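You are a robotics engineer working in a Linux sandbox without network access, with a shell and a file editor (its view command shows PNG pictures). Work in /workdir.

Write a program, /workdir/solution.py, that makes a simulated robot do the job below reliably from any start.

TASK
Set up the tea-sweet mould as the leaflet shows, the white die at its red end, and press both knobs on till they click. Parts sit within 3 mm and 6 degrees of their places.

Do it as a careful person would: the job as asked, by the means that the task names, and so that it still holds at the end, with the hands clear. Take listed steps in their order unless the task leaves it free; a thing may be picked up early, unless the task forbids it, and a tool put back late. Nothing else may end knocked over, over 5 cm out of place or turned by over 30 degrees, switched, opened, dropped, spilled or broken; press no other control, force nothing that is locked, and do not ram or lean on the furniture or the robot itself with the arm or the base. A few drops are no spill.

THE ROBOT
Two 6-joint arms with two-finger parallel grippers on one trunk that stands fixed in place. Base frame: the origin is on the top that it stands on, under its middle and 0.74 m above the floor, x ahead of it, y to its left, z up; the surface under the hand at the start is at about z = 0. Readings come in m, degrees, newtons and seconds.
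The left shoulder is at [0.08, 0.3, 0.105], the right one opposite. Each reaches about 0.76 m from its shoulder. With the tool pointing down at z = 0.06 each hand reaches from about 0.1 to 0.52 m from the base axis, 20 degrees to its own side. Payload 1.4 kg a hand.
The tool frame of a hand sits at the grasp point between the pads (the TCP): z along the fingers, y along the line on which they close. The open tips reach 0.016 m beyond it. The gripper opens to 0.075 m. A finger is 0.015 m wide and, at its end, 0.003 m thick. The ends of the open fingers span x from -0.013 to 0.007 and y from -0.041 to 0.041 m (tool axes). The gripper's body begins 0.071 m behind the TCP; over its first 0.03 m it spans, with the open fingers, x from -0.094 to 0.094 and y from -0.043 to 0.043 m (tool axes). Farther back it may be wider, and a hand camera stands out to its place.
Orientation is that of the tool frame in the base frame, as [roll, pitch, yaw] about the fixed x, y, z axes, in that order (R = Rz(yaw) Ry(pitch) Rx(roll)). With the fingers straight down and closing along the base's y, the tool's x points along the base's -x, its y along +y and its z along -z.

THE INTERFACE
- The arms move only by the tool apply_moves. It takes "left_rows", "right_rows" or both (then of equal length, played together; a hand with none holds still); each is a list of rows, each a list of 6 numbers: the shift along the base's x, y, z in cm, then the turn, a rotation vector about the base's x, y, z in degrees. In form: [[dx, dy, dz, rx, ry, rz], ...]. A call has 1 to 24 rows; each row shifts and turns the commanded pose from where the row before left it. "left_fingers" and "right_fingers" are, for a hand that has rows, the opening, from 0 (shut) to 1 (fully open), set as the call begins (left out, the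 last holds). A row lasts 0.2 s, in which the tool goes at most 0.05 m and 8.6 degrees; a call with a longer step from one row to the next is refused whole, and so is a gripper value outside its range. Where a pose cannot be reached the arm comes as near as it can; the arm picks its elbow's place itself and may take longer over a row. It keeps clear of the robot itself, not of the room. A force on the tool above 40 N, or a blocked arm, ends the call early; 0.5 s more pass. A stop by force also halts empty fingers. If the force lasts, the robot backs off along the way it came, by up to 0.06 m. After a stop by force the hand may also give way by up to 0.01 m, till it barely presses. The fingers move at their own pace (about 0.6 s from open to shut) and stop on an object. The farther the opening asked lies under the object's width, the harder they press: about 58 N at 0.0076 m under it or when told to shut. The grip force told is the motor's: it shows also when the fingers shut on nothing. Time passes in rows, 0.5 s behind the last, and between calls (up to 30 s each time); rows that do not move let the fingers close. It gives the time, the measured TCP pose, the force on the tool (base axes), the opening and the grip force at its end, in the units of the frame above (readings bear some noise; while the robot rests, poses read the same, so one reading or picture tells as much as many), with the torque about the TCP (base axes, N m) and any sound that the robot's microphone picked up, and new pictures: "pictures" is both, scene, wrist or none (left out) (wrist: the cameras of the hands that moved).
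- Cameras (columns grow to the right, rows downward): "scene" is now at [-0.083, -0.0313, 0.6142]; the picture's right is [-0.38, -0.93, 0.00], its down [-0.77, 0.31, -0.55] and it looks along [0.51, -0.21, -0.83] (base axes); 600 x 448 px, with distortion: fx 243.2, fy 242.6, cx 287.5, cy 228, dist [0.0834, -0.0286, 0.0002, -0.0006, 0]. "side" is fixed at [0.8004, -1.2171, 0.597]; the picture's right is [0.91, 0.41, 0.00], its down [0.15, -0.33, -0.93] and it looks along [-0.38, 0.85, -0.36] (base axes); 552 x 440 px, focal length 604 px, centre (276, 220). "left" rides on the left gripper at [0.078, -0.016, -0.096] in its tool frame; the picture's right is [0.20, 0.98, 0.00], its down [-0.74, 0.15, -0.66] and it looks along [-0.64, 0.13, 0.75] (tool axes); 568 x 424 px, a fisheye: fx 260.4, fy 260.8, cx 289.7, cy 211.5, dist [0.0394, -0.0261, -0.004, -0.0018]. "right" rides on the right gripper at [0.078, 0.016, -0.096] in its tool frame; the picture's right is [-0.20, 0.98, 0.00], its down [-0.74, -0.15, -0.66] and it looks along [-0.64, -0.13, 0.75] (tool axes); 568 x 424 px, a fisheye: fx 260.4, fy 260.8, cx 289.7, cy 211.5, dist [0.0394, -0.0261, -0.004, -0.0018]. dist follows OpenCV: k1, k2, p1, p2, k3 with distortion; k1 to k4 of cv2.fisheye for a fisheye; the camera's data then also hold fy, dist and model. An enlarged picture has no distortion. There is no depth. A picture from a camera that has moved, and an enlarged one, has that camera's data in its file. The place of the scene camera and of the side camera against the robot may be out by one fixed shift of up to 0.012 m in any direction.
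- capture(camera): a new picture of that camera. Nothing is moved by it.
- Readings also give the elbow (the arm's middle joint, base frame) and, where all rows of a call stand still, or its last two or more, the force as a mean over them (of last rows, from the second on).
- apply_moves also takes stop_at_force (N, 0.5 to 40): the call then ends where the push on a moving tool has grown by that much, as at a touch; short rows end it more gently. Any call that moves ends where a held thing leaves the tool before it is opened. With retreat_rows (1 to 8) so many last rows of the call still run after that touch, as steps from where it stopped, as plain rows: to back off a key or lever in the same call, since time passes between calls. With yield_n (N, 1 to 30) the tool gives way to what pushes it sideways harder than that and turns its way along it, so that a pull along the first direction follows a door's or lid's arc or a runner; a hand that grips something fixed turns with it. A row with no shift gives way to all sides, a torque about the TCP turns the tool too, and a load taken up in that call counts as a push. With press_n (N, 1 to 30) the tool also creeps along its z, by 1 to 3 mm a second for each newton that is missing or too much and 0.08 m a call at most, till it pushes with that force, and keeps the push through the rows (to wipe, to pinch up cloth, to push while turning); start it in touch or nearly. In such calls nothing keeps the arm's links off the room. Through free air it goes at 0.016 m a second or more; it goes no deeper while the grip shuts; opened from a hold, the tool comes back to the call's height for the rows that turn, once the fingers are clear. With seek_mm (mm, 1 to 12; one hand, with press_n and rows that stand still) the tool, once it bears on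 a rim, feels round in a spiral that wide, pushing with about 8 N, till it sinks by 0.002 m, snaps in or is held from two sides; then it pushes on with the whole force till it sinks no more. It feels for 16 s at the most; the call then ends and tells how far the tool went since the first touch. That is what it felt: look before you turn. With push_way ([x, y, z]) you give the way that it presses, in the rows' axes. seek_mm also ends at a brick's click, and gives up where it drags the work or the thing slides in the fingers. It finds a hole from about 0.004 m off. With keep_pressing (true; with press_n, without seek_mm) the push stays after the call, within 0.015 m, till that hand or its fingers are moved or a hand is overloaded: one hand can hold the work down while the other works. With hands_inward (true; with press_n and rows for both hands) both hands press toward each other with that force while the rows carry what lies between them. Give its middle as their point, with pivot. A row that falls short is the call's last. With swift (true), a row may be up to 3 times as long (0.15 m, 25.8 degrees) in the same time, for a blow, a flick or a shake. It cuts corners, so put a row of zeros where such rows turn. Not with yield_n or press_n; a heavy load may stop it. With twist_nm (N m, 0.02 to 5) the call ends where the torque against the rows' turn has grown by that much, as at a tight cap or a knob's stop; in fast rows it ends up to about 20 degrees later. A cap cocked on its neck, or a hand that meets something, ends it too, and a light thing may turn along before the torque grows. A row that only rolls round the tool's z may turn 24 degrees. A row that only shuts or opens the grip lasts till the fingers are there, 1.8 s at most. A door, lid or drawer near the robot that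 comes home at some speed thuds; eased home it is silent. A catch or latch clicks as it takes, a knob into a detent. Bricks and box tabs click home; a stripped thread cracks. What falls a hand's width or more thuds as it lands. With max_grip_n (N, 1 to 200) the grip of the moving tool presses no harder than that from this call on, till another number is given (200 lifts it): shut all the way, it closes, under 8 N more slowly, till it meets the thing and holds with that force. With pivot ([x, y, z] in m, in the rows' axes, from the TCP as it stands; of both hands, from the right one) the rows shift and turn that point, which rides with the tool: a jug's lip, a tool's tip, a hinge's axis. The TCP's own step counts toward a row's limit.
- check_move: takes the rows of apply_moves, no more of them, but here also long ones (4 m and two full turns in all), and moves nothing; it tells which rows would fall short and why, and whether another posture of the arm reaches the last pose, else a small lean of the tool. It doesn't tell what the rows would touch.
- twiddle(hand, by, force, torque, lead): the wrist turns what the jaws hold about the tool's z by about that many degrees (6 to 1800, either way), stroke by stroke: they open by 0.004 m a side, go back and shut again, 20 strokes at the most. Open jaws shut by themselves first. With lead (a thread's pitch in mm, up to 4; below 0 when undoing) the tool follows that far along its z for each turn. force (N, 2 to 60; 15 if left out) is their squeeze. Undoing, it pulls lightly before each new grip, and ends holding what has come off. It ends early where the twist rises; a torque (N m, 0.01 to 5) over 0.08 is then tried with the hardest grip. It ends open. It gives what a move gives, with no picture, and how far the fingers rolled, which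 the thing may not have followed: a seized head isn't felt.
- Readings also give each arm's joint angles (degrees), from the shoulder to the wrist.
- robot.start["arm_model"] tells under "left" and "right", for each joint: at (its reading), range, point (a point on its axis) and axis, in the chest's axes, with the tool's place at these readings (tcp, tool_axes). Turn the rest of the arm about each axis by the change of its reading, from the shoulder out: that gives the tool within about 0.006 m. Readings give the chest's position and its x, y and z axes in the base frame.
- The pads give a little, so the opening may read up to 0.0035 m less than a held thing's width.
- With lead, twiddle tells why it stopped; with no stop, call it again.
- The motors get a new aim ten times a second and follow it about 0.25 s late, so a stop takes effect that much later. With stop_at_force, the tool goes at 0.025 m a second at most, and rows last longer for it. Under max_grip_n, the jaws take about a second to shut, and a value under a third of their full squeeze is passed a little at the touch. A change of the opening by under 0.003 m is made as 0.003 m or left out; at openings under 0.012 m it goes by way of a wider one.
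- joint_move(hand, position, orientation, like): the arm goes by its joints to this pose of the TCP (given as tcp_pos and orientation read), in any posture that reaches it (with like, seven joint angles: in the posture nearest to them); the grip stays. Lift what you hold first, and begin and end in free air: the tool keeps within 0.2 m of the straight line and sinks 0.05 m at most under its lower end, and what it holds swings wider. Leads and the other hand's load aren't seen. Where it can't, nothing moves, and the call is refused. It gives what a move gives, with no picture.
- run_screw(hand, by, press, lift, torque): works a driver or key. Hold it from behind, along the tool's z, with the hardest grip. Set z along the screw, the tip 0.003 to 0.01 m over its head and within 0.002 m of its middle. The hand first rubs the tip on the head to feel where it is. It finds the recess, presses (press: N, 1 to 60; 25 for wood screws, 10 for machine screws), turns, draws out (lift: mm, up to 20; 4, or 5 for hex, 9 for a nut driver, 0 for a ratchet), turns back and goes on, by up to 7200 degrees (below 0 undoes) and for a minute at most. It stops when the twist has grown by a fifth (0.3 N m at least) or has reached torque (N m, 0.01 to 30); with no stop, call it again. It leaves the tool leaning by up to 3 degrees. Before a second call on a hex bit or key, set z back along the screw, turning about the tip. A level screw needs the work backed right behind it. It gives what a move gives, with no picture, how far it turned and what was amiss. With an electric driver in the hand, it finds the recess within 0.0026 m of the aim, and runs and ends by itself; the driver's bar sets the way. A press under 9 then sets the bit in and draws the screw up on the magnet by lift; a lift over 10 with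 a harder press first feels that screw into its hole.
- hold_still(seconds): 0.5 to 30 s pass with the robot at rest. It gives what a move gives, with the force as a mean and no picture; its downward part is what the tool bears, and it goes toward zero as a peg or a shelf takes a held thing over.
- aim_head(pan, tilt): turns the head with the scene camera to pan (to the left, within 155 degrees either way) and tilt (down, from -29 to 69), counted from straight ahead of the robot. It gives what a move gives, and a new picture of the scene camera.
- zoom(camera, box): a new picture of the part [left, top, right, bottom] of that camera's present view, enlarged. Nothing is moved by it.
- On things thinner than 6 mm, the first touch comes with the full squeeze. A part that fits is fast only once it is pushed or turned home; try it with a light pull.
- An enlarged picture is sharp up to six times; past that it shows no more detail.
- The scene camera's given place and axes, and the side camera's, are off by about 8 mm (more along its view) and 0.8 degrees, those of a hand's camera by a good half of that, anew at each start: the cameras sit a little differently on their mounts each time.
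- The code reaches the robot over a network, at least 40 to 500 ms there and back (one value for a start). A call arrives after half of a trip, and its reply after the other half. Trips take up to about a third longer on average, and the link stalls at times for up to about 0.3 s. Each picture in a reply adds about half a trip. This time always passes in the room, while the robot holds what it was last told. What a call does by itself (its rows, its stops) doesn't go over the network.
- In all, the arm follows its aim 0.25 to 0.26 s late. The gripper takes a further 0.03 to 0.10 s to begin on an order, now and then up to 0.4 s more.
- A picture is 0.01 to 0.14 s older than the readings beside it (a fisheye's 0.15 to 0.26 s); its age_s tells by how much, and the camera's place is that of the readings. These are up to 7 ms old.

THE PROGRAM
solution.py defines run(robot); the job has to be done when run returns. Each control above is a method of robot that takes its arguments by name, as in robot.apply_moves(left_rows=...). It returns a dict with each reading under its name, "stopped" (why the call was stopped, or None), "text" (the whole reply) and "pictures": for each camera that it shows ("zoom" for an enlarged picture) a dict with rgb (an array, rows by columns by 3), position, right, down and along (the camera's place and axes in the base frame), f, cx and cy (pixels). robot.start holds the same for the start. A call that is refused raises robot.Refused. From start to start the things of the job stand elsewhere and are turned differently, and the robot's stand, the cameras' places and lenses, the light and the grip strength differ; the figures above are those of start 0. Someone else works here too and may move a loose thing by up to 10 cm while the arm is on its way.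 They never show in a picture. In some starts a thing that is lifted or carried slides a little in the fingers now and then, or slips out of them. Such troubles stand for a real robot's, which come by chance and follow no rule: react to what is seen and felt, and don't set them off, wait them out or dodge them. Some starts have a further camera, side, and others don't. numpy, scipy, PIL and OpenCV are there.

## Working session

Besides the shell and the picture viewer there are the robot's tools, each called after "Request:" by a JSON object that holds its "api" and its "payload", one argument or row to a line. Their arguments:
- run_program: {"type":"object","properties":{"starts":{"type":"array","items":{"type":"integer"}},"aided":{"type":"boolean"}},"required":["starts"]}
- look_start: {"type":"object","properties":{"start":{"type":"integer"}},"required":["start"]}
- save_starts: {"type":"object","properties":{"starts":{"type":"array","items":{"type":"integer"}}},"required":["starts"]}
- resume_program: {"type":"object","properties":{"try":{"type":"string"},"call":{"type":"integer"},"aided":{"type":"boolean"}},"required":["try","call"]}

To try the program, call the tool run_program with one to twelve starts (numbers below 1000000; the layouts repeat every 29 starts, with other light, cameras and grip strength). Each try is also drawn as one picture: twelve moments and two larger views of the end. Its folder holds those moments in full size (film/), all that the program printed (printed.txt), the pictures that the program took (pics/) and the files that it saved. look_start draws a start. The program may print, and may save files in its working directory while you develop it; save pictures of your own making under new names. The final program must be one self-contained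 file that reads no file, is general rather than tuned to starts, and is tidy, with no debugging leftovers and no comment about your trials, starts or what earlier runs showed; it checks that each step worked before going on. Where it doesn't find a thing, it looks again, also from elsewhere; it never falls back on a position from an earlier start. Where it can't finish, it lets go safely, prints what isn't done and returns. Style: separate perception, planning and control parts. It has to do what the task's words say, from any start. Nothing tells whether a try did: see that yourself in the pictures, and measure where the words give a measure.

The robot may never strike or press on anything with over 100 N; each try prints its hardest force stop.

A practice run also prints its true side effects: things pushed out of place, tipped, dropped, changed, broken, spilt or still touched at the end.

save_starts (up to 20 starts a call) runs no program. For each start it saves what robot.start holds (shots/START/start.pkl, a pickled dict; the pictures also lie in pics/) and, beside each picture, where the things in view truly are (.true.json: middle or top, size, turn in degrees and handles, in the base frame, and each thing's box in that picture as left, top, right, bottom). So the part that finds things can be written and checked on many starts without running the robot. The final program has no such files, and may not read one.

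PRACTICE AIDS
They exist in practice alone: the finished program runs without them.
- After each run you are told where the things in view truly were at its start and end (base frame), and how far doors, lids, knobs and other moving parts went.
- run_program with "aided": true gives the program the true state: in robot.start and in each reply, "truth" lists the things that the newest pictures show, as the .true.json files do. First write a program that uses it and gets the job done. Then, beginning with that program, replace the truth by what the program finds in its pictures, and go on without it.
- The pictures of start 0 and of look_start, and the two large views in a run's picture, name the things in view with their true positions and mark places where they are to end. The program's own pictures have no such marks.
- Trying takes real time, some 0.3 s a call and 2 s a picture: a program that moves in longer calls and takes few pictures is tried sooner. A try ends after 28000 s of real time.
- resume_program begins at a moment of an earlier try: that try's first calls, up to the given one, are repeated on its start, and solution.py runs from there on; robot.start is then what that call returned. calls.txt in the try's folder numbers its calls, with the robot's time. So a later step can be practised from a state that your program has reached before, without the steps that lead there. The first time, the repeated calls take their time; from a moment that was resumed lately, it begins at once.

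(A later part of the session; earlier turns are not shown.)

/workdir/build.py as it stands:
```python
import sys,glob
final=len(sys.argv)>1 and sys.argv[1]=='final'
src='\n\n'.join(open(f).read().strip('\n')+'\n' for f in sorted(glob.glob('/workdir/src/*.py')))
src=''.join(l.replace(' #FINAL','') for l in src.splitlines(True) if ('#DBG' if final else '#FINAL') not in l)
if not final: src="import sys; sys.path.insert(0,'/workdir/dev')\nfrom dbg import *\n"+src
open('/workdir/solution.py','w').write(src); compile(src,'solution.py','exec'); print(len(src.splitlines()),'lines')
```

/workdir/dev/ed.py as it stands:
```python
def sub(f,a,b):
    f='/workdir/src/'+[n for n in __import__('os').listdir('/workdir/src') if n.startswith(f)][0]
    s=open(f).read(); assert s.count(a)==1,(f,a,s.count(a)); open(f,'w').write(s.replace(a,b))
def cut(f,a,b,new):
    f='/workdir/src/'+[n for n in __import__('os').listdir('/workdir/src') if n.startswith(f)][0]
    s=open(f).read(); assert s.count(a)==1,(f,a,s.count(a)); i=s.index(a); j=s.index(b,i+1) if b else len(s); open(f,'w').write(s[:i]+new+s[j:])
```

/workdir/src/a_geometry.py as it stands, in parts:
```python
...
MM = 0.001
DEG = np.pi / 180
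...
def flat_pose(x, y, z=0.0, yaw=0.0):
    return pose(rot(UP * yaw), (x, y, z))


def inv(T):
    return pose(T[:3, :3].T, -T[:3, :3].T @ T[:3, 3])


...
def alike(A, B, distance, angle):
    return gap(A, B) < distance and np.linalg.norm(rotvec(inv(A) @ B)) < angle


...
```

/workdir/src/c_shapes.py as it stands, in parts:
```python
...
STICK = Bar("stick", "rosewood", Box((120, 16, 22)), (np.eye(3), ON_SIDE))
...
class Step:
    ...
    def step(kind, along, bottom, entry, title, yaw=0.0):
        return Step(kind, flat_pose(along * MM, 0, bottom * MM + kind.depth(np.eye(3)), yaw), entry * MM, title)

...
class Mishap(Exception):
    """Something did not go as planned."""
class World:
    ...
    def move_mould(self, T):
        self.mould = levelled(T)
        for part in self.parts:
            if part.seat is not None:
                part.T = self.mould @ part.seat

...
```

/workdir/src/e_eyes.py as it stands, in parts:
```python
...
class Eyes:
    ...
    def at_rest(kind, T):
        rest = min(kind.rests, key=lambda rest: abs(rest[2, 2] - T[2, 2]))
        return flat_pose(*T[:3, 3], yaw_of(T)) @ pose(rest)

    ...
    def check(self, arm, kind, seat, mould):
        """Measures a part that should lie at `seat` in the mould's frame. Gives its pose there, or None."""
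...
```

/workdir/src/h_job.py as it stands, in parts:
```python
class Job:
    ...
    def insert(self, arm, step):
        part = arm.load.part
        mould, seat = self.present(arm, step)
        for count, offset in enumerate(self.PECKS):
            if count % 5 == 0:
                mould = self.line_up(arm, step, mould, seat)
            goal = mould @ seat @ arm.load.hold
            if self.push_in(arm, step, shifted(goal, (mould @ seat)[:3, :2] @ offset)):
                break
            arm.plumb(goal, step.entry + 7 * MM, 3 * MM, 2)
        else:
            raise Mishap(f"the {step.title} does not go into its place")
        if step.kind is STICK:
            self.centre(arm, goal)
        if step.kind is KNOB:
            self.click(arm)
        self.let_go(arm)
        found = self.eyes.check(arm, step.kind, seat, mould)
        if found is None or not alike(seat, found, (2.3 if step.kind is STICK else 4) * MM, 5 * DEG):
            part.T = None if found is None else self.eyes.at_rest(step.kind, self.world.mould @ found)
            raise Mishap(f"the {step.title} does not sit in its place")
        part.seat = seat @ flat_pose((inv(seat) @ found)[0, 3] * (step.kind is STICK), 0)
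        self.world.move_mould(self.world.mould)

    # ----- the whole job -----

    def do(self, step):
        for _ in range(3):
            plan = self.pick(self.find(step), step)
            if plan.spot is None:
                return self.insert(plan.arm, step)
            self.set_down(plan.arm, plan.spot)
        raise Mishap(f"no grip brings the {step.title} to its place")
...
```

```bash
cd /workdir && cat dev/rp.py; timeout 500 python dev/rp.py 013_start41 2>&1 | cut -c1-180 | tail -42
```

```text
exec(open('/workdir/dev/env.py').read())
import shutil; shutil.rmtree('/workdir/v/dbg',ignore_errors=True)
try: run(Replay(sys.argv[1]))
except End: pass
[31 0s] calibration: 527 574 [ -5.27  -1.53 -11.28  -0.71   0.72  -2.31]
[33 0s] calibration: 387 403 [-0.15  0.22  1.06 -0.17  0.22 -0.15]
[35 0s] calibration: 535 565 [-0.58  0.08 -0.01 -0.17  0.05  0.38]
[37 0s] calibration: 330 352 [-0.47  0.92  0.12  0.22  0.09 -0.19]
[39 0s] calibration: 516 542 [ 0.63 -0.89  0.74 -0.18 -0.2  -0.04]
[41 0s] calibration: 512 575 [-1.37  1.8  -0.73  0.09  0.    0.06]
[41 0s] calibrated: 6 6 [-0.14 -0.03 -0.   -0.74 -0.28  2.34] [-2.54  6.03 -1.09 -0.41 -0.06  0.27] [ 276.66 -134.32] -87.44
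[41 0s] plan stick: right 2.66 [-35.41  19.57 103.01  55.13  89.44  53.64] tilt 0.0 0.0 [19.   0.  14.5] None
[47 0s] look stick: 0.88 [ 339.05 -434.3    18.03] [-1.2 -0.   0.1] 1.0
[47 0s] plan stick: right 2.09 [-35.52  19.37 103.26  55.09  89.44  53.48] tilt 0.0 0.0 [19.   0.  14.5] None
[49 0s] settle: [-0.51 -0.57  0.97] [-0.44 -0.61  0.6  -0.59 -0.6  -0.22] [0. 0. 0. 0. 0. 0.]
[51 0s] look stick: 0.91 [ 339.3  -434.98   18.4 ] [ 0.25 -0.67  0.37] 1.0
[54 0s] grip: 15.0 58.8 [ 0.14 -1.17  1.41]
[58 0s] inspect stick: (102, 114) [-0.11  0.19 -0.83 -0.02 -0.33 -0.09] (612, 649) [ 0.12  0.74 -0.1  -0.21 -0.07  0.11]
[59 0s] settle: [-0.25 -0.58 -0.4 ] [-0.23  0.52 -0.56  0.69 -0.46 -0.18] [ 0.12  0.17 -0.17  0.17  0.17  0.06]
[62 0s] inspect stick: (110, 114) [-0.01  0.42 -1.57  0.02  1.76  0.33] (558, 594) [ 0.41 -0.69  1.61 -0.23 -0.12 -0.15]
[62 0s] aim: 1.3 [-0.77  0.26 12.23 -0.03  2.3  -0.24]
[63 0s] lowered: -3.0 [ 1.48  1.39  2.18  0.86  2.09 -0.24] [-0.5, -1.1, 0.1]
[64 0s] lowered: -3.0 [ 1.42  1.59  0.92  0.56  2.08 -0.44] [0.6, 0.2, 0.4]
[64 0s] centre: 1.89
[65 0s] centre: 1.87
[66 0s] centre: 2.36
[69 0s] check stick: (171, 180) (732, 756) [ 1.78  0.08 -1.59  0.43 -1.31  0.13] [0.89]
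Trouble: the rest stick at the red end does not sit in its place
[69 0s] MISHAP: Mishap('the rest stick at the red end does not sit in its place')
Trouble: 'scene'
[72 0s] MISHAP: KeyError('scene')
Traceback (most recent call last):
  File "/workdir/src/h_job.py", line 275, in persist
    self.recover()
    ~~~~~~~~~~~~^^
  File "/workdir/src/h_job.py", line 268, in recover
    self.eyes.survey()
    ~~~~~~~~~~~~~~~~^^
  File "/workdir/src/e_eyes.py", line 210, in survey
    wide = self.picture("scene")
  File "/workdir/src/e_eyes.py", line 106, in picture
    picture = self.robot.capture(camera=camera)["pictures"][camera]
              ~~~~~~~~~~~~~~~~~~~~~~~~~~~~~~~~~~~~~~~~~~~~~^^^^^^^^
KeyError: 'scene'
BUG KeyError('scene')
diverged capture zoom
```

```bash
cd /workdir/dev && python - <<'EOF'
from ed import *
cut('h_','        found = self.eyes.check(','    # ----- the whole job','''        self.confirm(arm, step, part, seat, mould)

    def confirm(self, arm, step, part, seat, mould):
        """Looks whether the part that was let go sits in its place."""
        found = self.eyes.check(arm, step.kind, seat, mould)
        if found is None:
            raise Mishap(f"the {step.title} is not in its place")
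        slid = (inv(seat) @ found)[0, 3] * (step.kind is STICK)
        if abs(slid) > 2.2 * MM or not alike(seat, found, 4 * MM, 5 * DEG):
            part.T = self.eyes.at_rest(step.kind, self.world.mould @ found)
            raise Mishap(f"the {step.title} does not sit well in its place")
        part.seat = seat @ flat_pose(slid, 0)
        self.world.move_mould(self.world.mould)

''')
EOF
cd .. && python build.py
```

```text
1879 lines
```

Request:
{"api": "run_program", "payload": {
  "starts": [116,119,124,125,126,131,135,137,138,117,121,123],
  "aided": true
}}

```text
start 116: the program ran to its end; ended at 1572 s after 621 calls; force stops 0; side effects: none; picture: runs/015_start116/film.png
truly, at the start (base frame, m): sweet mould base middle [0.27, -0.15, 0.038], turned -94.0 degrees; rest stick middle [0.519, -0.445, 0.011], turned -50.0 degrees; rest stick middle [0.339, -0.449, 0.018], turned 2.0 degrees; white flower die middle [0.337, 0.134, 0.027], turned -91.0 degrees; yellow flower die middle [0.276, 0.199, 0.027], turned -91.0 degrees; green flower die middle [0.467, 0.05, 0.02], turned -44.0 degrees; pink flower die middle [0.275, 0.135, 0.027], turned -91.0 degrees; blue flower die middle [0.4, 0.197, 0.027], turned -91.0 degrees; black flower die middle [0.338, 0.198, 0.027], turned -91.0 degrees; six-hole board middle [0.37, -0.143, 0.01], turned -90.0 degrees; wooden knob middle [0.273, -0.42, 0.02], turned -88.0 degrees; wooden knob middle [0.275, -0.484, 0.02], turned -88.0 degrees; fittings tray middle [0.329, -0.449, 0.006], turned -88.0 degrees; die tray middle [0.337, 0.166, 0.006], turned -91.0 degrees
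truly, at the end (base frame, m): sweet mould base middle [0.271, -0.15, 0.038], turned -94.0 degrees; rest stick middle [0.262, -0.285, 0.033], turned 86.0 degrees; rest stick middle [0.278, -0.015, 0.033], turned 85.0 degrees; white flower die middle [0.277, -0.045, 0.036], turned -131.0 degrees; yellow flower die middle [0.275, -0.087, 0.036], turned -123.0 degrees; green flower die middle [0.273, -0.129, 0.036], turned -18.0 degrees; pink flower die middle [0.27, -0.171, 0.036], turned -91.0 degrees; blue flower die middle [0.266, -0.212, 0.036], turned -143.0 degrees; black flower die middle [0.264, -0.255, 0.036], turned -73.0 degrees; six-hole board middle [0.271, -0.15, 0.054], turned -94.0 degrees; wooden knob middle [0.282, 0.01, 0.078], turned 30.0 degrees; wooden knob middle [0.26, -0.309, 0.078], turned -54.0 degrees; fittings tray middle [0.329, -0.449, 0.006], turned -88.0 degrees
Trouble: the six-hole board does not go into its place
Trouble: the six-hole board does not go into its place
Trouble: the six-hole board does not go into its place
The mould is set up.

start 119: the program ran to its end; ended at 236 s after 166 calls; force stops 0; side effects: none; picture: runs/015_start119/film.png
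truly, at the start (base frame, m): sweet mould base middle [0.358, -0.185, 0.038], turned -44.0 degrees; rest stick middle [0.628, -0.193, 0.011], turned -136.0 degrees; rest stick middle [0.618, -0.349, 0.018], turned 42.0 degrees; white flower die middle [0.221, 0.048, 0.027], turned -45.0 degrees; yellow flower die middle [0.132, 0.049, 0.027], turned -45.0 degrees; green flower die middle [0.372, 0.056, 0.02], turned -142.0 degrees; pink flower die middle [0.177, 0.004, 0.027], turned -45.0 degrees; blue flower die middle [0.339, 0.141, 0.02], turned 132.0 degrees; black flower die middle [0.175, 0.093, 0.027], turned -45.0 degrees; six-hole board middle [0.444, -0.12, 0.01], turned -50.0 degrees; wooden knob middle [0.358, -0.487, 0.013], turned -152.0 degrees; wooden knob middle [0.591, -0.416, 0.02], turned -48.0 degrees; fittings tray middle [0.611, -0.356, 0.006], turned -48.0 degrees; tea-sweet mould leaflet middle [0.597, 0.05, 0.133], turned -43.0 degrees; die tray middle [0.198, 0.071, 0.006], turned -45.0 degrees
truly, at the end (base frame, m): sweet mould base middle [0.358, -0.185, 0.038], turned -44.0 degrees; rest stick middle [0.622, -0.198, 0.011], turned -134.0 degrees; rest stick middle [0.618, -0.349, 0.018], turned 42.0 degrees; white flower die middle [0.221, 0.048, 0.027], turned -45.0 degrees; yellow flower die middle [0.132, 0.049, 0.027], turned -45.0 degrees; green flower die middle [0.349, 0.01, 0.02], turned -179.0 degrees; pink flower die middle [0.177, 0.004, 0.027], turned -45.0 degrees; blue flower die middle [0.339, 0.149, 0.02], turned 142.0 degrees; black flower die middle [0.175, 0.093, 0.027], turned -45.0 degrees; six-hole board middle [0.434, -0.13, 0.01], turned -43.0 degrees; wooden knob middle [0.358, -0.487, 0.013], turned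 -152.0 degrees; wooden knob middle [0.591, -0.416, 0.02], turned -48.0 degrees
Trouble: the left hand's camera does not find the mould
Trouble: no hand can take the stick
Trouble: no hand can take the stick
Trouble: no hand can take the stick
Trouble: no hand can take the stick
Trouble: no hand can take the stick
Trouble: no hand can take the stick
Trouble: no hand can take the stick
Trouble: no hand can take the stick
Not done: rest stick at the red end, rest stick at the plain end, white die, yellow die, green die, pink die, blue die, black die, six-hole board, knob at the red end, knob at the plain end

start 124: the program ran to its end; ended at 836 s after 417 calls; force stops 0; side effects: none; picture: runs/015_start124/film.png
truly, at the start (base frame, m): sweet mould base middle [0.283, -0.201, 0.038], turned -86.0 degrees; rest stick middle [0.5, -0.548, 0.011], turned -170.0 degrees; rest stick middle [0.35, -0.49, 0.018], turned 0.0 degrees; white flower die middle [0.324, 0.074, 0.027], turned -89.0 degrees; yellow flower die middle [0.261, 0.137, 0.027], turned -89.0 degrees; green flower die middle [0.591, 0.068, 0.02], turned -34.0 degrees; pink flower die middle [0.262, 0.073, 0.027], turned -89.0 degrees; blue flower die middle [0.385, 0.14, 0.027], turned -89.0 degrees; black flower die middle [0.323, 0.138, 0.027], turned -89.0 degrees; six-hole board middle [0.404, -0.171, 0.01], turned -87.0 degrees; wooden knob middle [0.132, -0.396, 0.013], turned -55.0 degrees; wooden knob middle [0.285, -0.522, 0.02], turned -90.0 degrees; fittings tray middle [0.34, -0.49, 0.006], turned -90.0 degrees; die tray middle [0.324, 0.106, 0.006], turned -89.0 degrees; wooden press screw middle [0.228, -0.455, -0.316], turned 0.0 degrees
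truly, at the end (base frame, m): sweet mould base middle [0.283, -0.201, 0.038], turned -86.0 degrees; rest stick middle [0.5, -0.548, 0.011], turned -170.0 degrees; rest stick middle [0.275, -0.066, 0.033], turned 94.0 degrees; white flower die middle [0.324, 0.074, 0.027], turned -89.0 degrees; yellow flower die middle [0.261, 0.137, 0.027], turned -89.0 degrees; green flower die middle [0.591, 0.068, 0.02], turned -34.0 degrees; pink flower die middle [0.262, 0.073, 0.027], turned -89.0 degrees; blue flower die middle [0.385, 0.14, 0.027], turned -89.0 degrees; black flower die middle [0.323, 0.138, 0.027], turned -89.0 degrees; six-hole board middle [0.404, -0.171, 0.01], turned -87.0 degrees; wooden knob middle [0.132, -0.396, 0.013], turned -55.0 degrees; wooden knob middle [0.285, -0.522, 0.02], turned -90.0 degrees; fittings tray middle [0.34, -0.49, 0.006], turned -90.0 degrees
truly, parts that move: brown mailer right inner wall turns from 90 (shut) to 0 (open) degrees: 0 at the start, 0 to 0 on the way, 0 at the end
Trouble: no stick is to be found
Trouble: no stick is to be found
Trouble: the stick is not where it was
Trouble: the stick is not where it was
Trouble: the stick is not where it was
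Trouble: the stick is not where it was
Trouble: the stick is not where it was
Trouble: the stick is not where it was
Not done: rest stick at the plain end, white die, yellow die, green die, pink die, blue die, black die, six-hole board, knob at the red end, knob at the plain end

start 125: the program ran to its end; ended at 813 s after 357 calls; force stops 0; side effects: none; picture: runs/015_start125/film.png
truly, at the start (base frame, m): sweet mould base middle [0.381, -0.18, 0.038], turned -49.0 degrees; rest stick middle [0.671, -0.309, 0.018], turned 42.0 degrees; rest stick middle [0.63, -0.346, 0.018], turned 42.0 degrees; white flower die middle [0.22, 0.043, 0.027], turned -46.0 degrees; yellow flower die middle [0.131, 0.046, 0.027], turned -46.0 degrees; green flower die middle [0.264, 0.086, 0.027], turned -46.0 degrees; pink flower die middle [0.175, 0.0, 0.027], turned -46.0 degrees; blue flower die middle [0.433, 0.199, 0.02], turned -180.0 degrees; black flower die middle [0.175, 0.089, 0.027], turned -46.0 degrees; six-hole board middle [0.467, -0.101, 0.01], turned -48.0 degrees; wooden knob middle [0.394, -0.435, 0.013], turned 117.0 degrees; wooden knob middle [0.604, -0.413, 0.02], turned -48.0 degrees; fittings tray middle [0.623, -0.353, 0.006], turned -48.0 degrees; die tray middle [0.197, 0.066, 0.006], turned -46.0 degrees; tea-sweet mould leaflet middle [0.618, 0.011, 0.133], turned -46.0 degrees
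truly, at the end (base frame, m): sweet mould base middle [0.381, -0.18, 0.038], turned -49.0 degrees; rest stick middle [0.468, -0.284, 0.033], turned 131.0 degrees; rest stick middle [0.291, -0.08, 0.033], turned 131.0 degrees; white flower die middle [0.313, -0.1, 0.036], turned -120.0 degrees; yellow flower die middle [0.34, -0.132, 0.036], turned -124.0 degrees; green flower die middle [0.368, -0.164, 0.036], turned -121.0 degrees; pink flower die middle [0.395, -0.195, 0.036], turned -120.0 degrees; blue flower die middle [0.423, -0.228, 0.036], turned -166.0 degrees; black flower die middle [0.451, -0.259, 0.036], turned -147.0 degrees; six-hole board middle [0.382, -0.18, 0.054], turned -49.0 degrees; wooden knob middle [0.277, -0.059, 0.078], turned 177.0 degrees; wooden knob middle [0.486, -0.301, 0.078], turned -52.0 degrees
The mould is set up.

start 126: the program ran to its end; ended at 831 s after 400 calls; force stops 0; side effects: none; picture: runs/015_start126/film.png
truly, at the start (base frame, m): sweet mould base middle [0.272, -0.134, 0.038], turned -94.0 degrees; rest stick middle [0.493, -0.438, 0.011], turned 155.0 degrees; rest stick middle [0.334, -0.448, 0.018], turned 8.0 degrees; white flower die middle [0.34, 0.128, 0.027], turned -90.0 degrees; yellow flower die middle [0.278, 0.192, 0.027], turned -90.0 degrees; green flower die middle [0.51, 0.136, 0.02], turned -130.0 degrees; pink flower die middle [0.278, 0.128, 0.027], turned -90.0 degrees; blue flower die middle [0.49, 0.203, 0.02], turned -1.0 degrees; black flower die middle [0.34, 0.192, 0.027], turned -90.0 degrees; six-hole board middle [0.394, -0.129, 0.01], turned -92.0 degrees; wooden knob middle [0.176, -0.333, 0.013], turned -14.0 degrees; wooden knob middle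 [0.274, -0.489, 0.02], turned -82.0 degrees; die tray middle [0.34, 0.16, 0.006], turned -90.0 degrees; fittings tray middle [0.324, -0.449, 0.006], turned -82.0 degrees; tea-sweet mould leaflet middle [0.596, -0.139, 0.133], turned -98.0 degrees
truly, at the end (base frame, m): sweet mould base middle [0.272, -0.134, 0.038], turned -94.0 degrees; rest stick middle [0.264, -0.268, 0.033], turned -94.0 degrees; rest stick middle [0.282, 0.001, 0.033], turned 86.0 degrees; white flower die middle [0.279, -0.029, 0.036], turned -125.0 degrees; yellow flower die middle [0.276, -0.071, 0.036], turned -158.0 degrees; green flower die middle [0.274, -0.113, 0.036], turned -167.0 degrees; pink flower die middle [0.271, -0.154, 0.036], turned -95.0 degrees; blue flower die middle [0.268, -0.197, 0.036], turned -63.0 degrees; black flower die middle [0.266, -0.238, 0.036], turned -69.0 degrees; six-hole board middle [0.272, -0.134, 0.054], turned -94.0 degrees; wooden knob middle [0.282, 0.026, 0.078], turned -123.0 degrees; wooden knob middle [0.262, -0.293, 0.078], turned -22.0 degrees; fittings tray middle [0.324, -0.449, 0.006], turned -82.0 degrees; die tray middle [0.34, 0.16, 0.006], turned -90.0 degrees
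Trouble: the fingers met something on their way to the green die
The mould is set up.

start 131: the program ran to its end; ended at 802 s after 405 calls; force stops 0; side effects: none; picture: runs/015_start131/film.png
truly, at the start (base frame, m): sweet mould base middle [0.273, -0.135, 0.038], turned -89.0 degrees; rest stick middle [0.404, -0.425, 0.018], turned 2.0 degrees; rest stick middle [0.349, -0.427, 0.018], turned 2.0 degrees; white flower die middle [0.335, 0.132, 0.027], turned -89.0 degrees; yellow flower die middle [0.271, 0.195, 0.027], turned -89.0 degrees; green flower die middle [0.487, 0.142, 0.02], turned -34.0 degrees; pink flower die middle [0.273, 0.131, 0.027], turned -89.0 degrees; blue flower die middle [0.395, 0.197, 0.027], turned -89.0 degrees; black flower die middle [0.333, 0.196, 0.027], turned -89.0 degrees; six-hole board middle [0.419, -0.119, 0.01], turned -90.0 degrees; wooden knob middle [0.18, -0.236, 0.013], turned -129.0 degrees; wooden knob middle [0.285, -0.462, 0.02], turned -88.0 degrees; die tray middle [0.334, 0.164, 0.006], turned -89.0 degrees; fittings tray middle [0.339, -0.427, 0.006], turned -88.0 degrees; tea-sweet mould leaflet middle [0.621, -0.175, 0.133], turned -90.0 degrees
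truly, at the end (base frame, m): sweet mould base middle [0.273, -0.135, 0.038], turned -89.0 degrees; rest stick middle [0.276, -0.271, 0.033], turned 91.0 degrees; rest stick middle [0.271, 0.0, 0.033], turned 91.0 degrees; white flower die middle [0.271, -0.03, 0.036], turned -113.0 degrees; yellow flower die middle [0.272, -0.072, 0.036], turned -151.0 degrees; green flower die middle [0.272, -0.114, 0.036], turned -76.0 degrees; pink flower die middle [0.274, -0.155, 0.036], turned -95.0 degrees; blue flower die middle [0.274, -0.198, 0.036], turned -157.0 degrees; black flower die middle [0.275, -0.241, 0.036], turned -82.0 degrees; six-hole board middle [0.272, -0.135, 0.054], turned -89.0 degrees; wooden knob middle [0.27, 0.025, 0.078], turned -150.0 degrees; wooden knob middle [0.275, -0.295, 0.078], turned -56.0 degrees; fittings tray middle [0.339, -0.427, 0.006], turned -88.0 degrees; die tray middle [0.334, 0.164, 0.006], turned -89.0 degrees
Trouble: the blue die does not stay in one place
The mould is set up.

start 135: the program ran to its end; ended at 296 s after 188 calls; force stops 0; side effects: none; picture: runs/015_start135/film.png
truly, at the start (base frame, m): sweet mould base middle [0.294, -0.179, 0.038], turned -88.0 degrees; rest stick middle [0.519, -0.507, 0.011], turned 6.0 degrees; rest stick middle [0.342, -0.49, 0.018], turned -3.0 degrees; white flower die middle [0.331, 0.083, 0.027], turned -89.0 degrees; yellow flower die middle [0.268, 0.146, 0.027], turned -89.0 degrees; green flower die middle [0.53, 0.073, 0.02], turned 7.0 degrees; pink flower die middle [0.269, 0.082, 0.027], turned -89.0 degrees; blue flower die middle [0.41, 0.121, 0.027], turned 52.0 degrees; black flower die middle [0.33, 0.147, 0.027],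 turned -89.0 degrees; six-hole board middle [0.423, -0.172, 0.01], turned -85.0 degrees; wooden knob middle [0.143, -0.39, 0.013], turned 119.0 degrees; wooden knob middle [0.275, -0.519, 0.02], turned -93.0 degrees; fittings tray middle [0.332, -0.49, 0.006], turned -93.0 degrees; die tray middle [0.33, 0.115, 0.006], turned -89.0 degrees
truly, at the end (base frame, m): sweet mould base middle [0.294, -0.179, 0.038], turned -88.0 degrees; rest stick middle [0.519, -0.507, 0.011], turned 6.0 degrees; rest stick middle [0.291, -0.044, 0.033], turned 92.0 degrees; white flower die middle [0.331, 0.083, 0.027], turned -89.0 degrees; yellow flower die middle [0.268, 0.146, 0.027], turned -89.0 degrees; green flower die middle [0.53, 0.073, 0.02], turned 7.0 degrees; pink flower die middle [0.269, 0.082, 0.027], turned -89.0 degrees; blue flower die middle [0.41, 0.121, 0.027], turned 52.0 degrees; black flower die middle [0.33, 0.147, 0.027], turned -89.0 degrees; six-hole board middle [0.423, -0.172, 0.01], turned -85.0 degrees; wooden knob middle [0.143, -0.39, 0.013], turned 119.0 degrees; wooden knob middle [0.275, -0.519, 0.02], turned -93.0 degrees; fittings tray middle [0.332, -0.49, 0.006], turned -93.0 degrees
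Trouble: no hand can take the stick
Trouble: no hand can take the stick
Trouble: no hand can take the stick
Trouble: no hand can take the stick
Trouble: no hand can take the stick
Trouble: no hand can take the stick
Trouble: no hand can take the stick
Trouble: no hand can take the stick
Not done: rest stick at the plain end, white die, yellow die, green die, pink die, blue die, black die, six-hole board, knob at the red end, knob at the plain end

start 137: the program ran to its end; ended at 820 s after 372 calls; force stops 0; side effects: none; picture: runs/015_start137/film.png
truly, at the start (base frame, m): sweet mould base middle [0.387, -0.165, 0.038], turned -45.0 degrees; rest stick middle [0.668, -0.308, 0.018], turned 45.0 degrees; rest stick middle [0.629, -0.346, 0.018], turned 45.0 degrees; white flower die middle [0.208, 0.037, 0.027], turned -37.0 degrees; yellow flower die middle [0.119, 0.026, 0.027], turned -37.0 degrees; green flower die middle [0.344, 0.209, 0.02], turned 139.0 degrees; pink flower die middle [0.171, -0.012, 0.027], turned -37.0 degrees; blue flower die middle [0.221, 0.21, 0.02], turned -159.0 degrees; black flower die middle [0.157, 0.076, 0.027], turned -37.0 degrees; six-hole board middle [0.465, -0.1, 0.01], turned -48.0 degrees; wooden knob middle [0.367, -0.403, 0.013], turned -23.0 degrees; wooden knob middle [0.606, -0.415, 0.02], turned -45.0 degrees; fittings tray middle [0.622, -0.354, 0.006], turned -45.0 degrees; tea-sweet mould leaflet middle [0.593, 0.051, 0.133], turned -46.0 degrees; die tray middle [0.182, 0.057, 0.006], turned -37.0 degrees
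truly, at the end (base frame, m): sweet mould base middle [0.387, -0.165, 0.038], turned -45.0 degrees; rest stick middle [0.482, -0.262, 0.033], turned 136.0 degrees; rest stick middle [0.289, -0.073, 0.033], turned 135.0 degrees; white flower die middle [0.313, -0.091, 0.036], turned -123.0 degrees; yellow flower die middle [0.342, -0.121, 0.036], turned -115.0 degrees; green flower die middle [0.373, -0.15, 0.036], turned 100.0 degrees; pink flower die middle [0.402, -0.18, 0.036], turned -104.0 degrees; blue flower die middle [0.432, -0.21, 0.036], turned 87.0 degrees; black flower die middle [0.462, -0.239, 0.036], turned -136.0 degrees; six-hole board middle [0.387, -0.165, 0.054], turned -45.0 degrees; wooden knob middle [0.274, -0.053, 0.078], turned 48.0 degrees; wooden knob middle [0.501, -0.278, 0.078], turned -27.0 degrees
The mould is set up.

start 138: the program ran to its end; ended at 471 s after 241 calls; force stops 0; side effects: none; picture: runs/015_start138/film.png
truly, at the start (base frame, m): sweet mould base middle [0.298, -0.122, 0.038], turned -89.0 degrees; rest stick middle [0.385, -0.436, 0.018], turned 1.0 degrees; rest stick middle [0.33, -0.437, 0.018], turned 1.0 degrees; white flower die middle [0.34, 0.128, 0.027], turned -90.0 degrees; yellow flower die middle [0.278, 0.192, 0.027], turned -90.0 degrees; green flower die middle [0.402, 0.128, 0.027], turned -90.0 degrees; pink flower die middle [0.08, 0.042, 0.02], turned 81.0 degrees; blue flower die middle [0.402, 0.192, 0.027], turned -90.0 degrees; black flower die middle [0.34, 0.192, 0.027], turned -90.0 degrees; six-hole board middle [0.413, -0.119, 0.01], turned -91.0 degrees; wooden knob middle [0.245, -0.386, 0.02], turned 150.0 degrees; wooden knob middle [0.265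, -0.47, 0.02], turned -89.0 degrees; fittings tray middle [0.32, -0.437, 0.006], turned -89.0 degrees; die tray middle [0.34, 0.16, 0.006], turned -90.0 degrees
truly, at the end (base frame, m): sweet mould base middle [0.298, -0.122, 0.038], turned -89.0 degrees; rest stick middle [0.301, -0.257, 0.033], turned 91.0 degrees; rest stick middle [0.297, 0.013, 0.033], turned 90.0 degrees; white flower die middle [0.296, -0.018, 0.036], turned -138.0 degrees; yellow flower die middle [0.297, -0.059, 0.036], turned -137.0 degrees; green flower die middle [0.298, -0.101, 0.036], turned -92.0 degrees; pink flower die middle [0.08, 0.042, 0.02], turned 81.0 degrees; blue flower die middle [0.402, 0.192, 0.027], turned -90.0 degrees; black flower die middle [0.34, 0.192, 0.027], turned -90.0 degrees; six-hole board middle [0.413, -0.119, 0.01], turned -91.0 degrees; wooden knob middle [0.245, -0.386, 0.02], turned 150.0 degrees; wooden knob middle [0.265, -0.47, 0.02], turned -89.0 degrees; fittings tray middle [0.32, -0.437, 0.006], turned -89.0 degrees
Trouble: no hand can take the pink die
Trouble: no hand can take the pink die
Trouble: no hand can take the pink die
Trouble: no hand can take the pink die
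Trouble: no hand can take the pink die
Trouble: no hand can take the pink die
Trouble: no hand can take the pink die
Trouble: no hand can take the pink die
Not done: pink die, blue die, black die, six-hole board, knob at the red end, knob at the plain end

start 117: the program ran to its end; ended at 300 s after 205 calls; force stops 0; side effects: none; picture: runs/015_start117/film.png
truly, at the start (base frame, m): sweet mould base middle [0.293, -0.14, 0.038], turned -89.0 degrees; rest stick middle [0.452, -0.306, 0.011], turned 180.0 degrees; rest stick middle [0.318, -0.448, 0.018], turned 11.0 degrees; white flower die middle [0.334, 0.135, 0.027], turned -96.0 degrees; yellow flower die middle [0.279, 0.205, 0.027], turned -96.0 degrees; green flower die middle [0.486, 0.104, 0.02], turned -49.0 degrees; pink flower die middle [0.272, 0.142, 0.027], turned -96.0 degrees; blue flower die middle [0.589, 0.141, 0.02], turned 63.0 degrees; black flower die middle [0.341, 0.199, 0.027], turned -96.0 degrees; six-hole board middle [0.39, -0.14, 0.01], turned -90.0 degrees; wooden knob middle [0.248, -0.429, 0.02], turned -79.0 degrees; wooden knob middle [0.261, -0.492, 0.02], turned -79.0 degrees; die tray middle [0.337, 0.167, 0.006], turned -96.0 degrees; fittings tray middle [0.308, -0.45, 0.006], turned -79.0 degrees; tea-sweet mould leaflet middle [0.6, -0.175, 0.133], turned -97.0 degrees; short end board middle [0.305, -0.275, -0.318], turned -90.0 degrees
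truly, at the end (base frame, m): sweet mould base middle [0.293, -0.14, 0.038], turned -89.0 degrees; rest stick middle [0.293, -0.005, 0.033], turned 91.0 degrees; rest stick middle [0.296, -0.276, 0.033], turned 91.0 degrees; white flower die middle [0.293, -0.035, 0.036], turned -121.0 degrees; yellow flower die middle [0.293, -0.078, 0.036], turned -146.0 degrees; green flower die middle [0.486, 0.104, 0.02], turned -49.0 degrees; pink flower die middle [0.272, 0.142, 0.027], turned -96.0 degrees; blue flower die middle [0.589, 0.141, 0.02], turned 63.0 degrees; black flower die middle [0.341, 0.199, 0.027], turned -96.0 degrees; six-hole board middle [0.39, -0.14, 0.01], turned -90.0 degrees; wooden knob middle [0.248, -0.429, 0.02], turned -79.0 degrees; wooden knob middle [0.261, -0.492, 0.02], turned -79.0 degrees; fittings tray middle [0.308, -0.45, 0.006], turned -79.0 degrees; die tray middle [0.337, 0.167, 0.006], turned -96.0 degrees
truly, parts that move: brown mailer right inner wall turns from 90 (shut) to 0 (open) degrees: 0 at the start, 0 to 0 on the way, 0 at the end; brown mailer right outer wall turns from 90 (shut) to 0 (open) degrees: -0 at the start, -0 to -0 on the way, -0 at the end; brown mailer front wall turns from 90 (shut) to 0 (open) degrees: 0 at the start, 0 to 0 on the way, 0 at the end
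Trouble: no hand can take the green die
Trouble: no hand can take the green die
Trouble: no hand can take the green die
Trouble: no hand can take the green die
Trouble: no hand can take the green die
Trouble: no hand can take the green die
Trouble: no hand can take the green die
Trouble: no hand can take the green die
Not done: green die, pink die, blue die, black die, six-hole board, knob at the red end, knob at the plain end

start 121: the program ran to its end; ended at 779 s after 387 calls; force stops 0; side effects: none; picture: runs/015_start121/film.png
truly, at the start (base frame, m): sweet mould base middle [0.277, -0.092, 0.038], turned -90.0 degrees; rest stick middle [0.486, -0.339, 0.011], turned 87.0 degrees; rest stick middle [0.313, -0.379, 0.018], turned 0.0 degrees; white flower die middle [0.359, 0.178, 0.027], turned -87.0 degrees; yellow flower die middle [0.294, 0.239, 0.027], turned -87.0 degrees; green flower die middle [0.421, 0.181, 0.027], turned -87.0 degrees; pink flower die middle [0.163, 0.092, 0.02], turned 110.0 degrees; blue flower die middle [0.418, 0.245, 0.027], turned -87.0 degrees; black flower die middle [0.356, 0.242, 0.027], turned -87.0 degrees; six-hole board middle [0.387, -0.07, 0.01], turned -87.0 degrees; wooden knob middle [0.234, -0.318, 0.02], turned 37.0 degrees; wooden knob middle [0.249, -0.411, 0.02], turned -90.0 degrees; die tray middle [0.358, 0.21, 0.006], turned -87.0 degrees; fittings tray middle [0.303, -0.379, 0.006], turned -90.0 degrees; tea-sweet mould leaflet middle [0.592, -0.08, 0.133], turned -86.0 degrees; eight-sided platter middle [0.582, -0.13, -0.173], turned -90.0 degrees
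truly, at the end (base frame, m): sweet mould base middle [0.277, -0.092, 0.038], turned -90.0 degrees; rest stick middle [0.277, -0.228, 0.033], turned 90.0 degrees; rest stick middle [0.276, 0.042, 0.033], turned 90.0 degrees; white flower die middle [0.276, 0.012, 0.036], turned -170.0 degrees; yellow flower die middle [0.277, -0.029, 0.036], turned -144.0 degrees; green flower die middle [0.276, -0.072, 0.036], turned -101.0 degrees; pink flower die middle [0.277, -0.113, 0.036], turned 119.0 degrees; blue flower die middle [0.277, -0.155, 0.036], turned -147.0 degrees; black flower die middle [0.277, -0.198, 0.036], turned -136.0 degrees; six-hole board middle [0.277, -0.093, 0.054], turned -90.0 degrees; wooden knob middle [0.276, 0.068, 0.078], turned 34.0 degrees; wooden knob middle [0.277, -0.252, 0.078], turned -80.0 degrees; fittings tray middle [0.303, -0.379, 0.006], turned -90.0 degrees; die tray middle [0.358, 0.21, 0.006], turned -87.0 degrees
The mould is set up.

start 123: the program ran to its end; ended at 329 s after 212 calls; force stops 0; side effects: none; picture: runs/015_start123/film.png
truly, at the start (base frame, m): sweet mould base middle [0.278, -0.127, 0.038], turned -83.0 degrees; rest stick middle [0.526, -0.439, 0.011], turned 146.0 degrees; rest stick middle [0.338, -0.448, 0.018], turned -5.0 degrees; white flower die middle [0.34, 0.128, 0.027], turned -90.0 degrees; yellow flower die middle [0.278, 0.192, 0.027], turned -90.0 degrees; green flower die middle [0.448, -0.007, 0.02], turned -82.0 degrees; pink flower die middle [0.278, 0.128, 0.027], turned -90.0 degrees; blue flower die middle [0.518, 0.106, 0.02], turned -122.0 degrees; black flower die middle [0.34, 0.192, 0.027], turned -90.0 degrees; six-hole board middle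 [0.39, -0.14, 0.01], turned -90.0 degrees; wooden knob middle [0.276, -0.411, 0.02], turned -95.0 degrees; wooden knob middle [0.271, -0.475, 0.02], turned -95.0 degrees; fittings tray middle [0.328, -0.448, 0.006], turned -95.0 degrees; die tray middle [0.34, 0.16, 0.006], turned -90.0 degrees
truly, at the end (base frame, m): sweet mould base middle [0.278, -0.127, 0.038], turned -83.0 degrees; rest stick middle [0.294, -0.261, 0.033], turned -83.0 degrees; rest stick middle [0.261, 0.007, 0.033], turned 97.0 degrees; white flower die middle [0.266, -0.023, 0.036], turned -104.0 degrees; yellow flower die middle [0.271, -0.064, 0.036], turned -92.0 degrees; green flower die middle [0.448, -0.007, 0.02], turned -82.0 degrees; pink flower die middle [0.278, 0.128, 0.027], turned -90.0 degrees; blue flower die middle [0.518, 0.106, 0.02], turned -122.0 degrees; black flower die middle [0.34, 0.192, 0.027], turned -90.0 degrees; six-hole board middle [0.39, -0.14, 0.01], turned -90.0 degrees; wooden knob middle [0.276, -0.411, 0.02], turned -95.0 degrees; wooden knob middle [0.27, -0.475, 0.02], turned -95.0 degrees; fittings tray middle [0.328, -0.448, 0.006], turned -95.0 degrees; die tray middle [0.34, 0.16, 0.006], turned -90.0 degrees
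Trouble: no hand can take the green die
Trouble: no hand can take the green die
Trouble: no hand can take the green die
Trouble: no hand can take the green die
Trouble: no hand can take the green die
Trouble: no hand can take the green die
Trouble: no hand can take the green die
Trouble: no hand can take the green die
Not done: green die, pink die, blue die, black die, six-hole board, knob at the red end, knob at the plain end
```

```bash
cd /workdir; head -60 runs/015_start119/dbg.txt | cut -c1-200 | grep -v "finds.*die"; grep -h "press:" runs/015*/dbg.txt | cut -c1-150
```

```text
[4 4s] fixtures: 386 412 [1.2710037, 14.009671]
[6 11s] calibration: 537 558 [-4.01 -4.34 10.06 -4.46  0.88  5.34]
[8 15s] calibration: 542 580 [ 2.69  0.57  1.16  0.29  0.04 -0.3 ]
[10 20s] calibration: 336 341 [-1.01 -1.94 -0.43 -0.63  0.24 -0.16]
[12 23s] calibration: 300 308 [-0.98  0.6  -0.07  0.32  0.13  0.15]
[15 31s] calibration: 293 308 [ 0.72 -0.28 -0.16  0.09  0.14 -0.21]
[17 34s] calibration: 518 541 [-0.08 -0.18 -1.    0.11  0.06  0.06]
[17 34s] calibrated: 6 6 [-0.12  0.06 -0.07 -4.27 -0.8   5.12] [ 0.06 -3.83 10.83  0.24 -0.07  0.04] [ 370.66 -184.1 ] -43.85
[20 39s] register: 410 412 [-10.24  -2.27  13.16  -0.15  -0.49   0.27]
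[22 39s] mould again: 577 583 [-0.06  0.07 -0.01  0.08  0.01  0.02]
[28 39s] finds board: [(0.87, 457.0, -119.0, 10.0, 1)]
[28 39s] finds stick: [(0.85, 641.0, -192.0, 11.0, 1), (0.77, 631.0, -348.0, 18.0, 1), (0.39, 212.0, -67.0, 11.0, 1)]
[28 39s] finds knob: [(0.92, 604.0, -415.0, 20.0, 1), (0.89, 370.0, -485.0, 13.0, 1), (0.81, 887.0, -604.0, 20.0, 1)]
[28 39s] survey:
[31 56s] calibration: 129 575 [ 95.95  -8.24  63.44   5.25 -11.37  -0.7 ]
[34 65s] calibration: 135 539 [-24.26   5.18 -17.45   2.81   3.36  -0.6 ]
[37 73s] calibration: 169 577 [ -0.24 -28.11  76.15  -3.89 -15.58  -2.42]
[40 82s] calibration: 108 484 [-84.35  12.28  -3.08   3.12   6.15  -1.03]
[42 87s] calibration: 130 534 [-21.04  59.38  18.68   7.52  -5.16   5.03]
[44 92s] calibration: 116 535 [-60.21  18.85 -22.41   5.46   9.98  -0.59]
[47 101s] calibration: 145 573 [ 80.21 -13.48  79.49  -1.74 -11.9   -0.41]
[49 105s] calibration: 135 577 [ 55.68 -16.76  73.11  -0.19 -12.76  -2.48]
[51 109s] calibration: 127 573 [-6.38 -9.68 65.56  1.77 -8.98 -1.84]
[54 118s] calibration: 143 564 [-44.91   8.15   0.43   1.29   4.29  -1.22]
[54 118s] calibrated: 0 10 [0. 0. 0. 0. 0. 0.] [0. 0. 0. 0. 0. 0.] [ 370.66 -184.1 ] -43.85
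[54 118s] MISHAP: Mishap("the left hand's camera does not find the mould")
[59 129s] mould again: 578 583 [-0.02  0.01 -0.07 -0.01 -0.01  0.01]
[65 129s] survey:
[67 132s] fixtures: 391 412 [0.773246, 1.5241365]
[69 135s] fixtures: 398 412 [1.6030157, 17.806261]
[71 142s] calibration: 568 578 [-3.27  2.26  0.61  0.08 -0.03 -0.09]
[73 146s] calibration: 399 407 [-2.88 -3.58 -2.73 -0.82  0.65 -0.19]
[75 151s] calibration: 403 406 [-0.59 -1.1  -0.47  0.11  0.04  0.09]
[77 155s] calibration: 455 466 [ 0.91 -0.49  0.04  0.    0.01 -0.15]
[79 159s] calibration: 286 301 [ 0.09  0.66 -0.28  0.36 -0.04  0.29]
[81 164s] calibration: 483 524 [-0.28 -0.55 -0.67 -0.02  0.12  0.12]
[81 164s] calibrated: 6 6 [-0.09 -0.06 -0.12 -4.3  -0.94  5.1 ] [ 0.02 -3.76 10.83  0.26 -0.03  0.02] [ 374.2  -181.25] -43.69
[84 170s] register: 407 412 [-3.53 -0.31 -0.31 -0.11 -0.19 -0.07]
[86 170s] mould again: 582 586 [-0.03 -0.03  0.03  0.04  0.01 -0.01]
[92 170s] survey:
[95 182s] calibration: 555 573 [-21.23   7.86 -18.5    0.95   4.94  -0.53]
[98 191s] calibration: 464 525 [ 1.83  1.05  2.32  0.16 -0.38  0.24]
[100 194s] calibration: 508 531 [-0.46  1.48  0.08 -0.06  0.26  0.05]
[103 201s] calibration: 550 584 [ 0.4  -3.8   0.3   0.05 -0.24 -0.22]
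[105 203s] calibration: 546 585 [ 0.2  -2.87  0.05  0.09 -0.18 -0.21]
[107 209s] calibration: 499 523 [ 0.21  0.14 -0.44 -0.4   0.22  0.  ]
[107 209s] calibrated: 6 6 [ 0.24 -0.66  0.08 -3.46  0.83  0.6 ] [-2.87  1.86  1.36  0.17  0.14  0.18] [ 374.2  -181.28] -43.67
[107 209s] MISHAP: Mishap('no hand can take the stick')
[112 218s] mould again: 584 586 [-0.04 -0.01  0.02  0.05  0.   -0.02]
[118 218s] survey:
[118 218s] MISHAP: Mishap('no hand can take the stick')
[120 218s] mould again: 583 586 [-0.07 -0.01  0.04  0.07  0.01 -0.02]
[126 218s] survey:
[126 218s] MISHAP: Mishap('no hand can take the stick')
[581 1484s] press: 18 [-1.5, -1.4, 17.3] snap [ 1.48  1.32  3.05 -0.04  0.4  -0.19]
[611 1552s] press: 18 [1.5, -0.1, 17.0] None [ 1.   -0.53  0.73 -0.09  0.1   0.1 ]
[613 1557s] press: 26 [1.5, 1.0, 21.8] snap [ 1.79  0.01  3.49 -0.09  0.39  0.1 ]
[351 708s] press: 18 [0.6, 1.6, 17.7] snap [ 1.04  1.74  3.94 -0.12  0.3  -0.09]
[377 760s] press: 18 [0.6, -0.3, 16.6] None [ 1.27  0.65  1.37 -0.02  0.2  -0.1 ]
[379 766s] press: 26 [0.1, 0.0, 21.7] snap [ 2.56  0.67  3.71  0.06  0.5  -0.19]
[322 737s] press: 18 [-0.2, -0.8, 16.4] snap [ 0.88 -0.2   2.12 -0.02  0.21 -0.1 ]
[349 797s] press: 18 [-0.3, 0.2, 16.4] snap [ 4.73 -1.26  1.81  0.2   1.29  0.09]
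[357 739s] press: 18 [-1.1, -1.4, 13.8] None [-4.5  -0.32  3.4  -0.06 -1.3   0.01]
[359 745s] press: 26 [-0.3, 1.0, 22.0] None [-6.24  0.18  4.08 -0.25 -1.33 -0.33]
[361 750s] press: 33 [-0.5, -0.9, 27.4] snap [-10.88   0.55   7.65  -0.63  -1.66  -0.66]
[390 812s] press: 18 [1.0, -0.7, 15.6] None [ 0.81  0.22  0.95 -0.18  0.18  0.2 ]
[392 817s] press: 26 [0.1, 0.3, 21.7] snap [ 1.56  0.6   3.11 -0.3   0.57  0.21]
[371 736s] press: 18 [0.6, 1.5, 16.8] snap [ 0.85  0.68  3.17 -0.1   0.4  -0.1 ]
[397 789s] press: 18 [-0.3, 1.0, 14.4] snap [ 0.88 -0.37  1.84 -0.05  0.4   0.2 ]
[335 739s] press: 18 [0.2, 1.1, 17.0] None [ 0.7  -0.36  1.21  0.1   0.09 -0.  ]
[337 744s] press: 26 [-0.1, -1.0, 23.2] snap [ 1.32 -0.44  2.89  0.22  0.58 -0.1 ]
[364 804s] press: 18 [1.2, -0.4, 15.0] snap [ 4.63  0.4   2.42 -0.03  1.19 -0.05]
```

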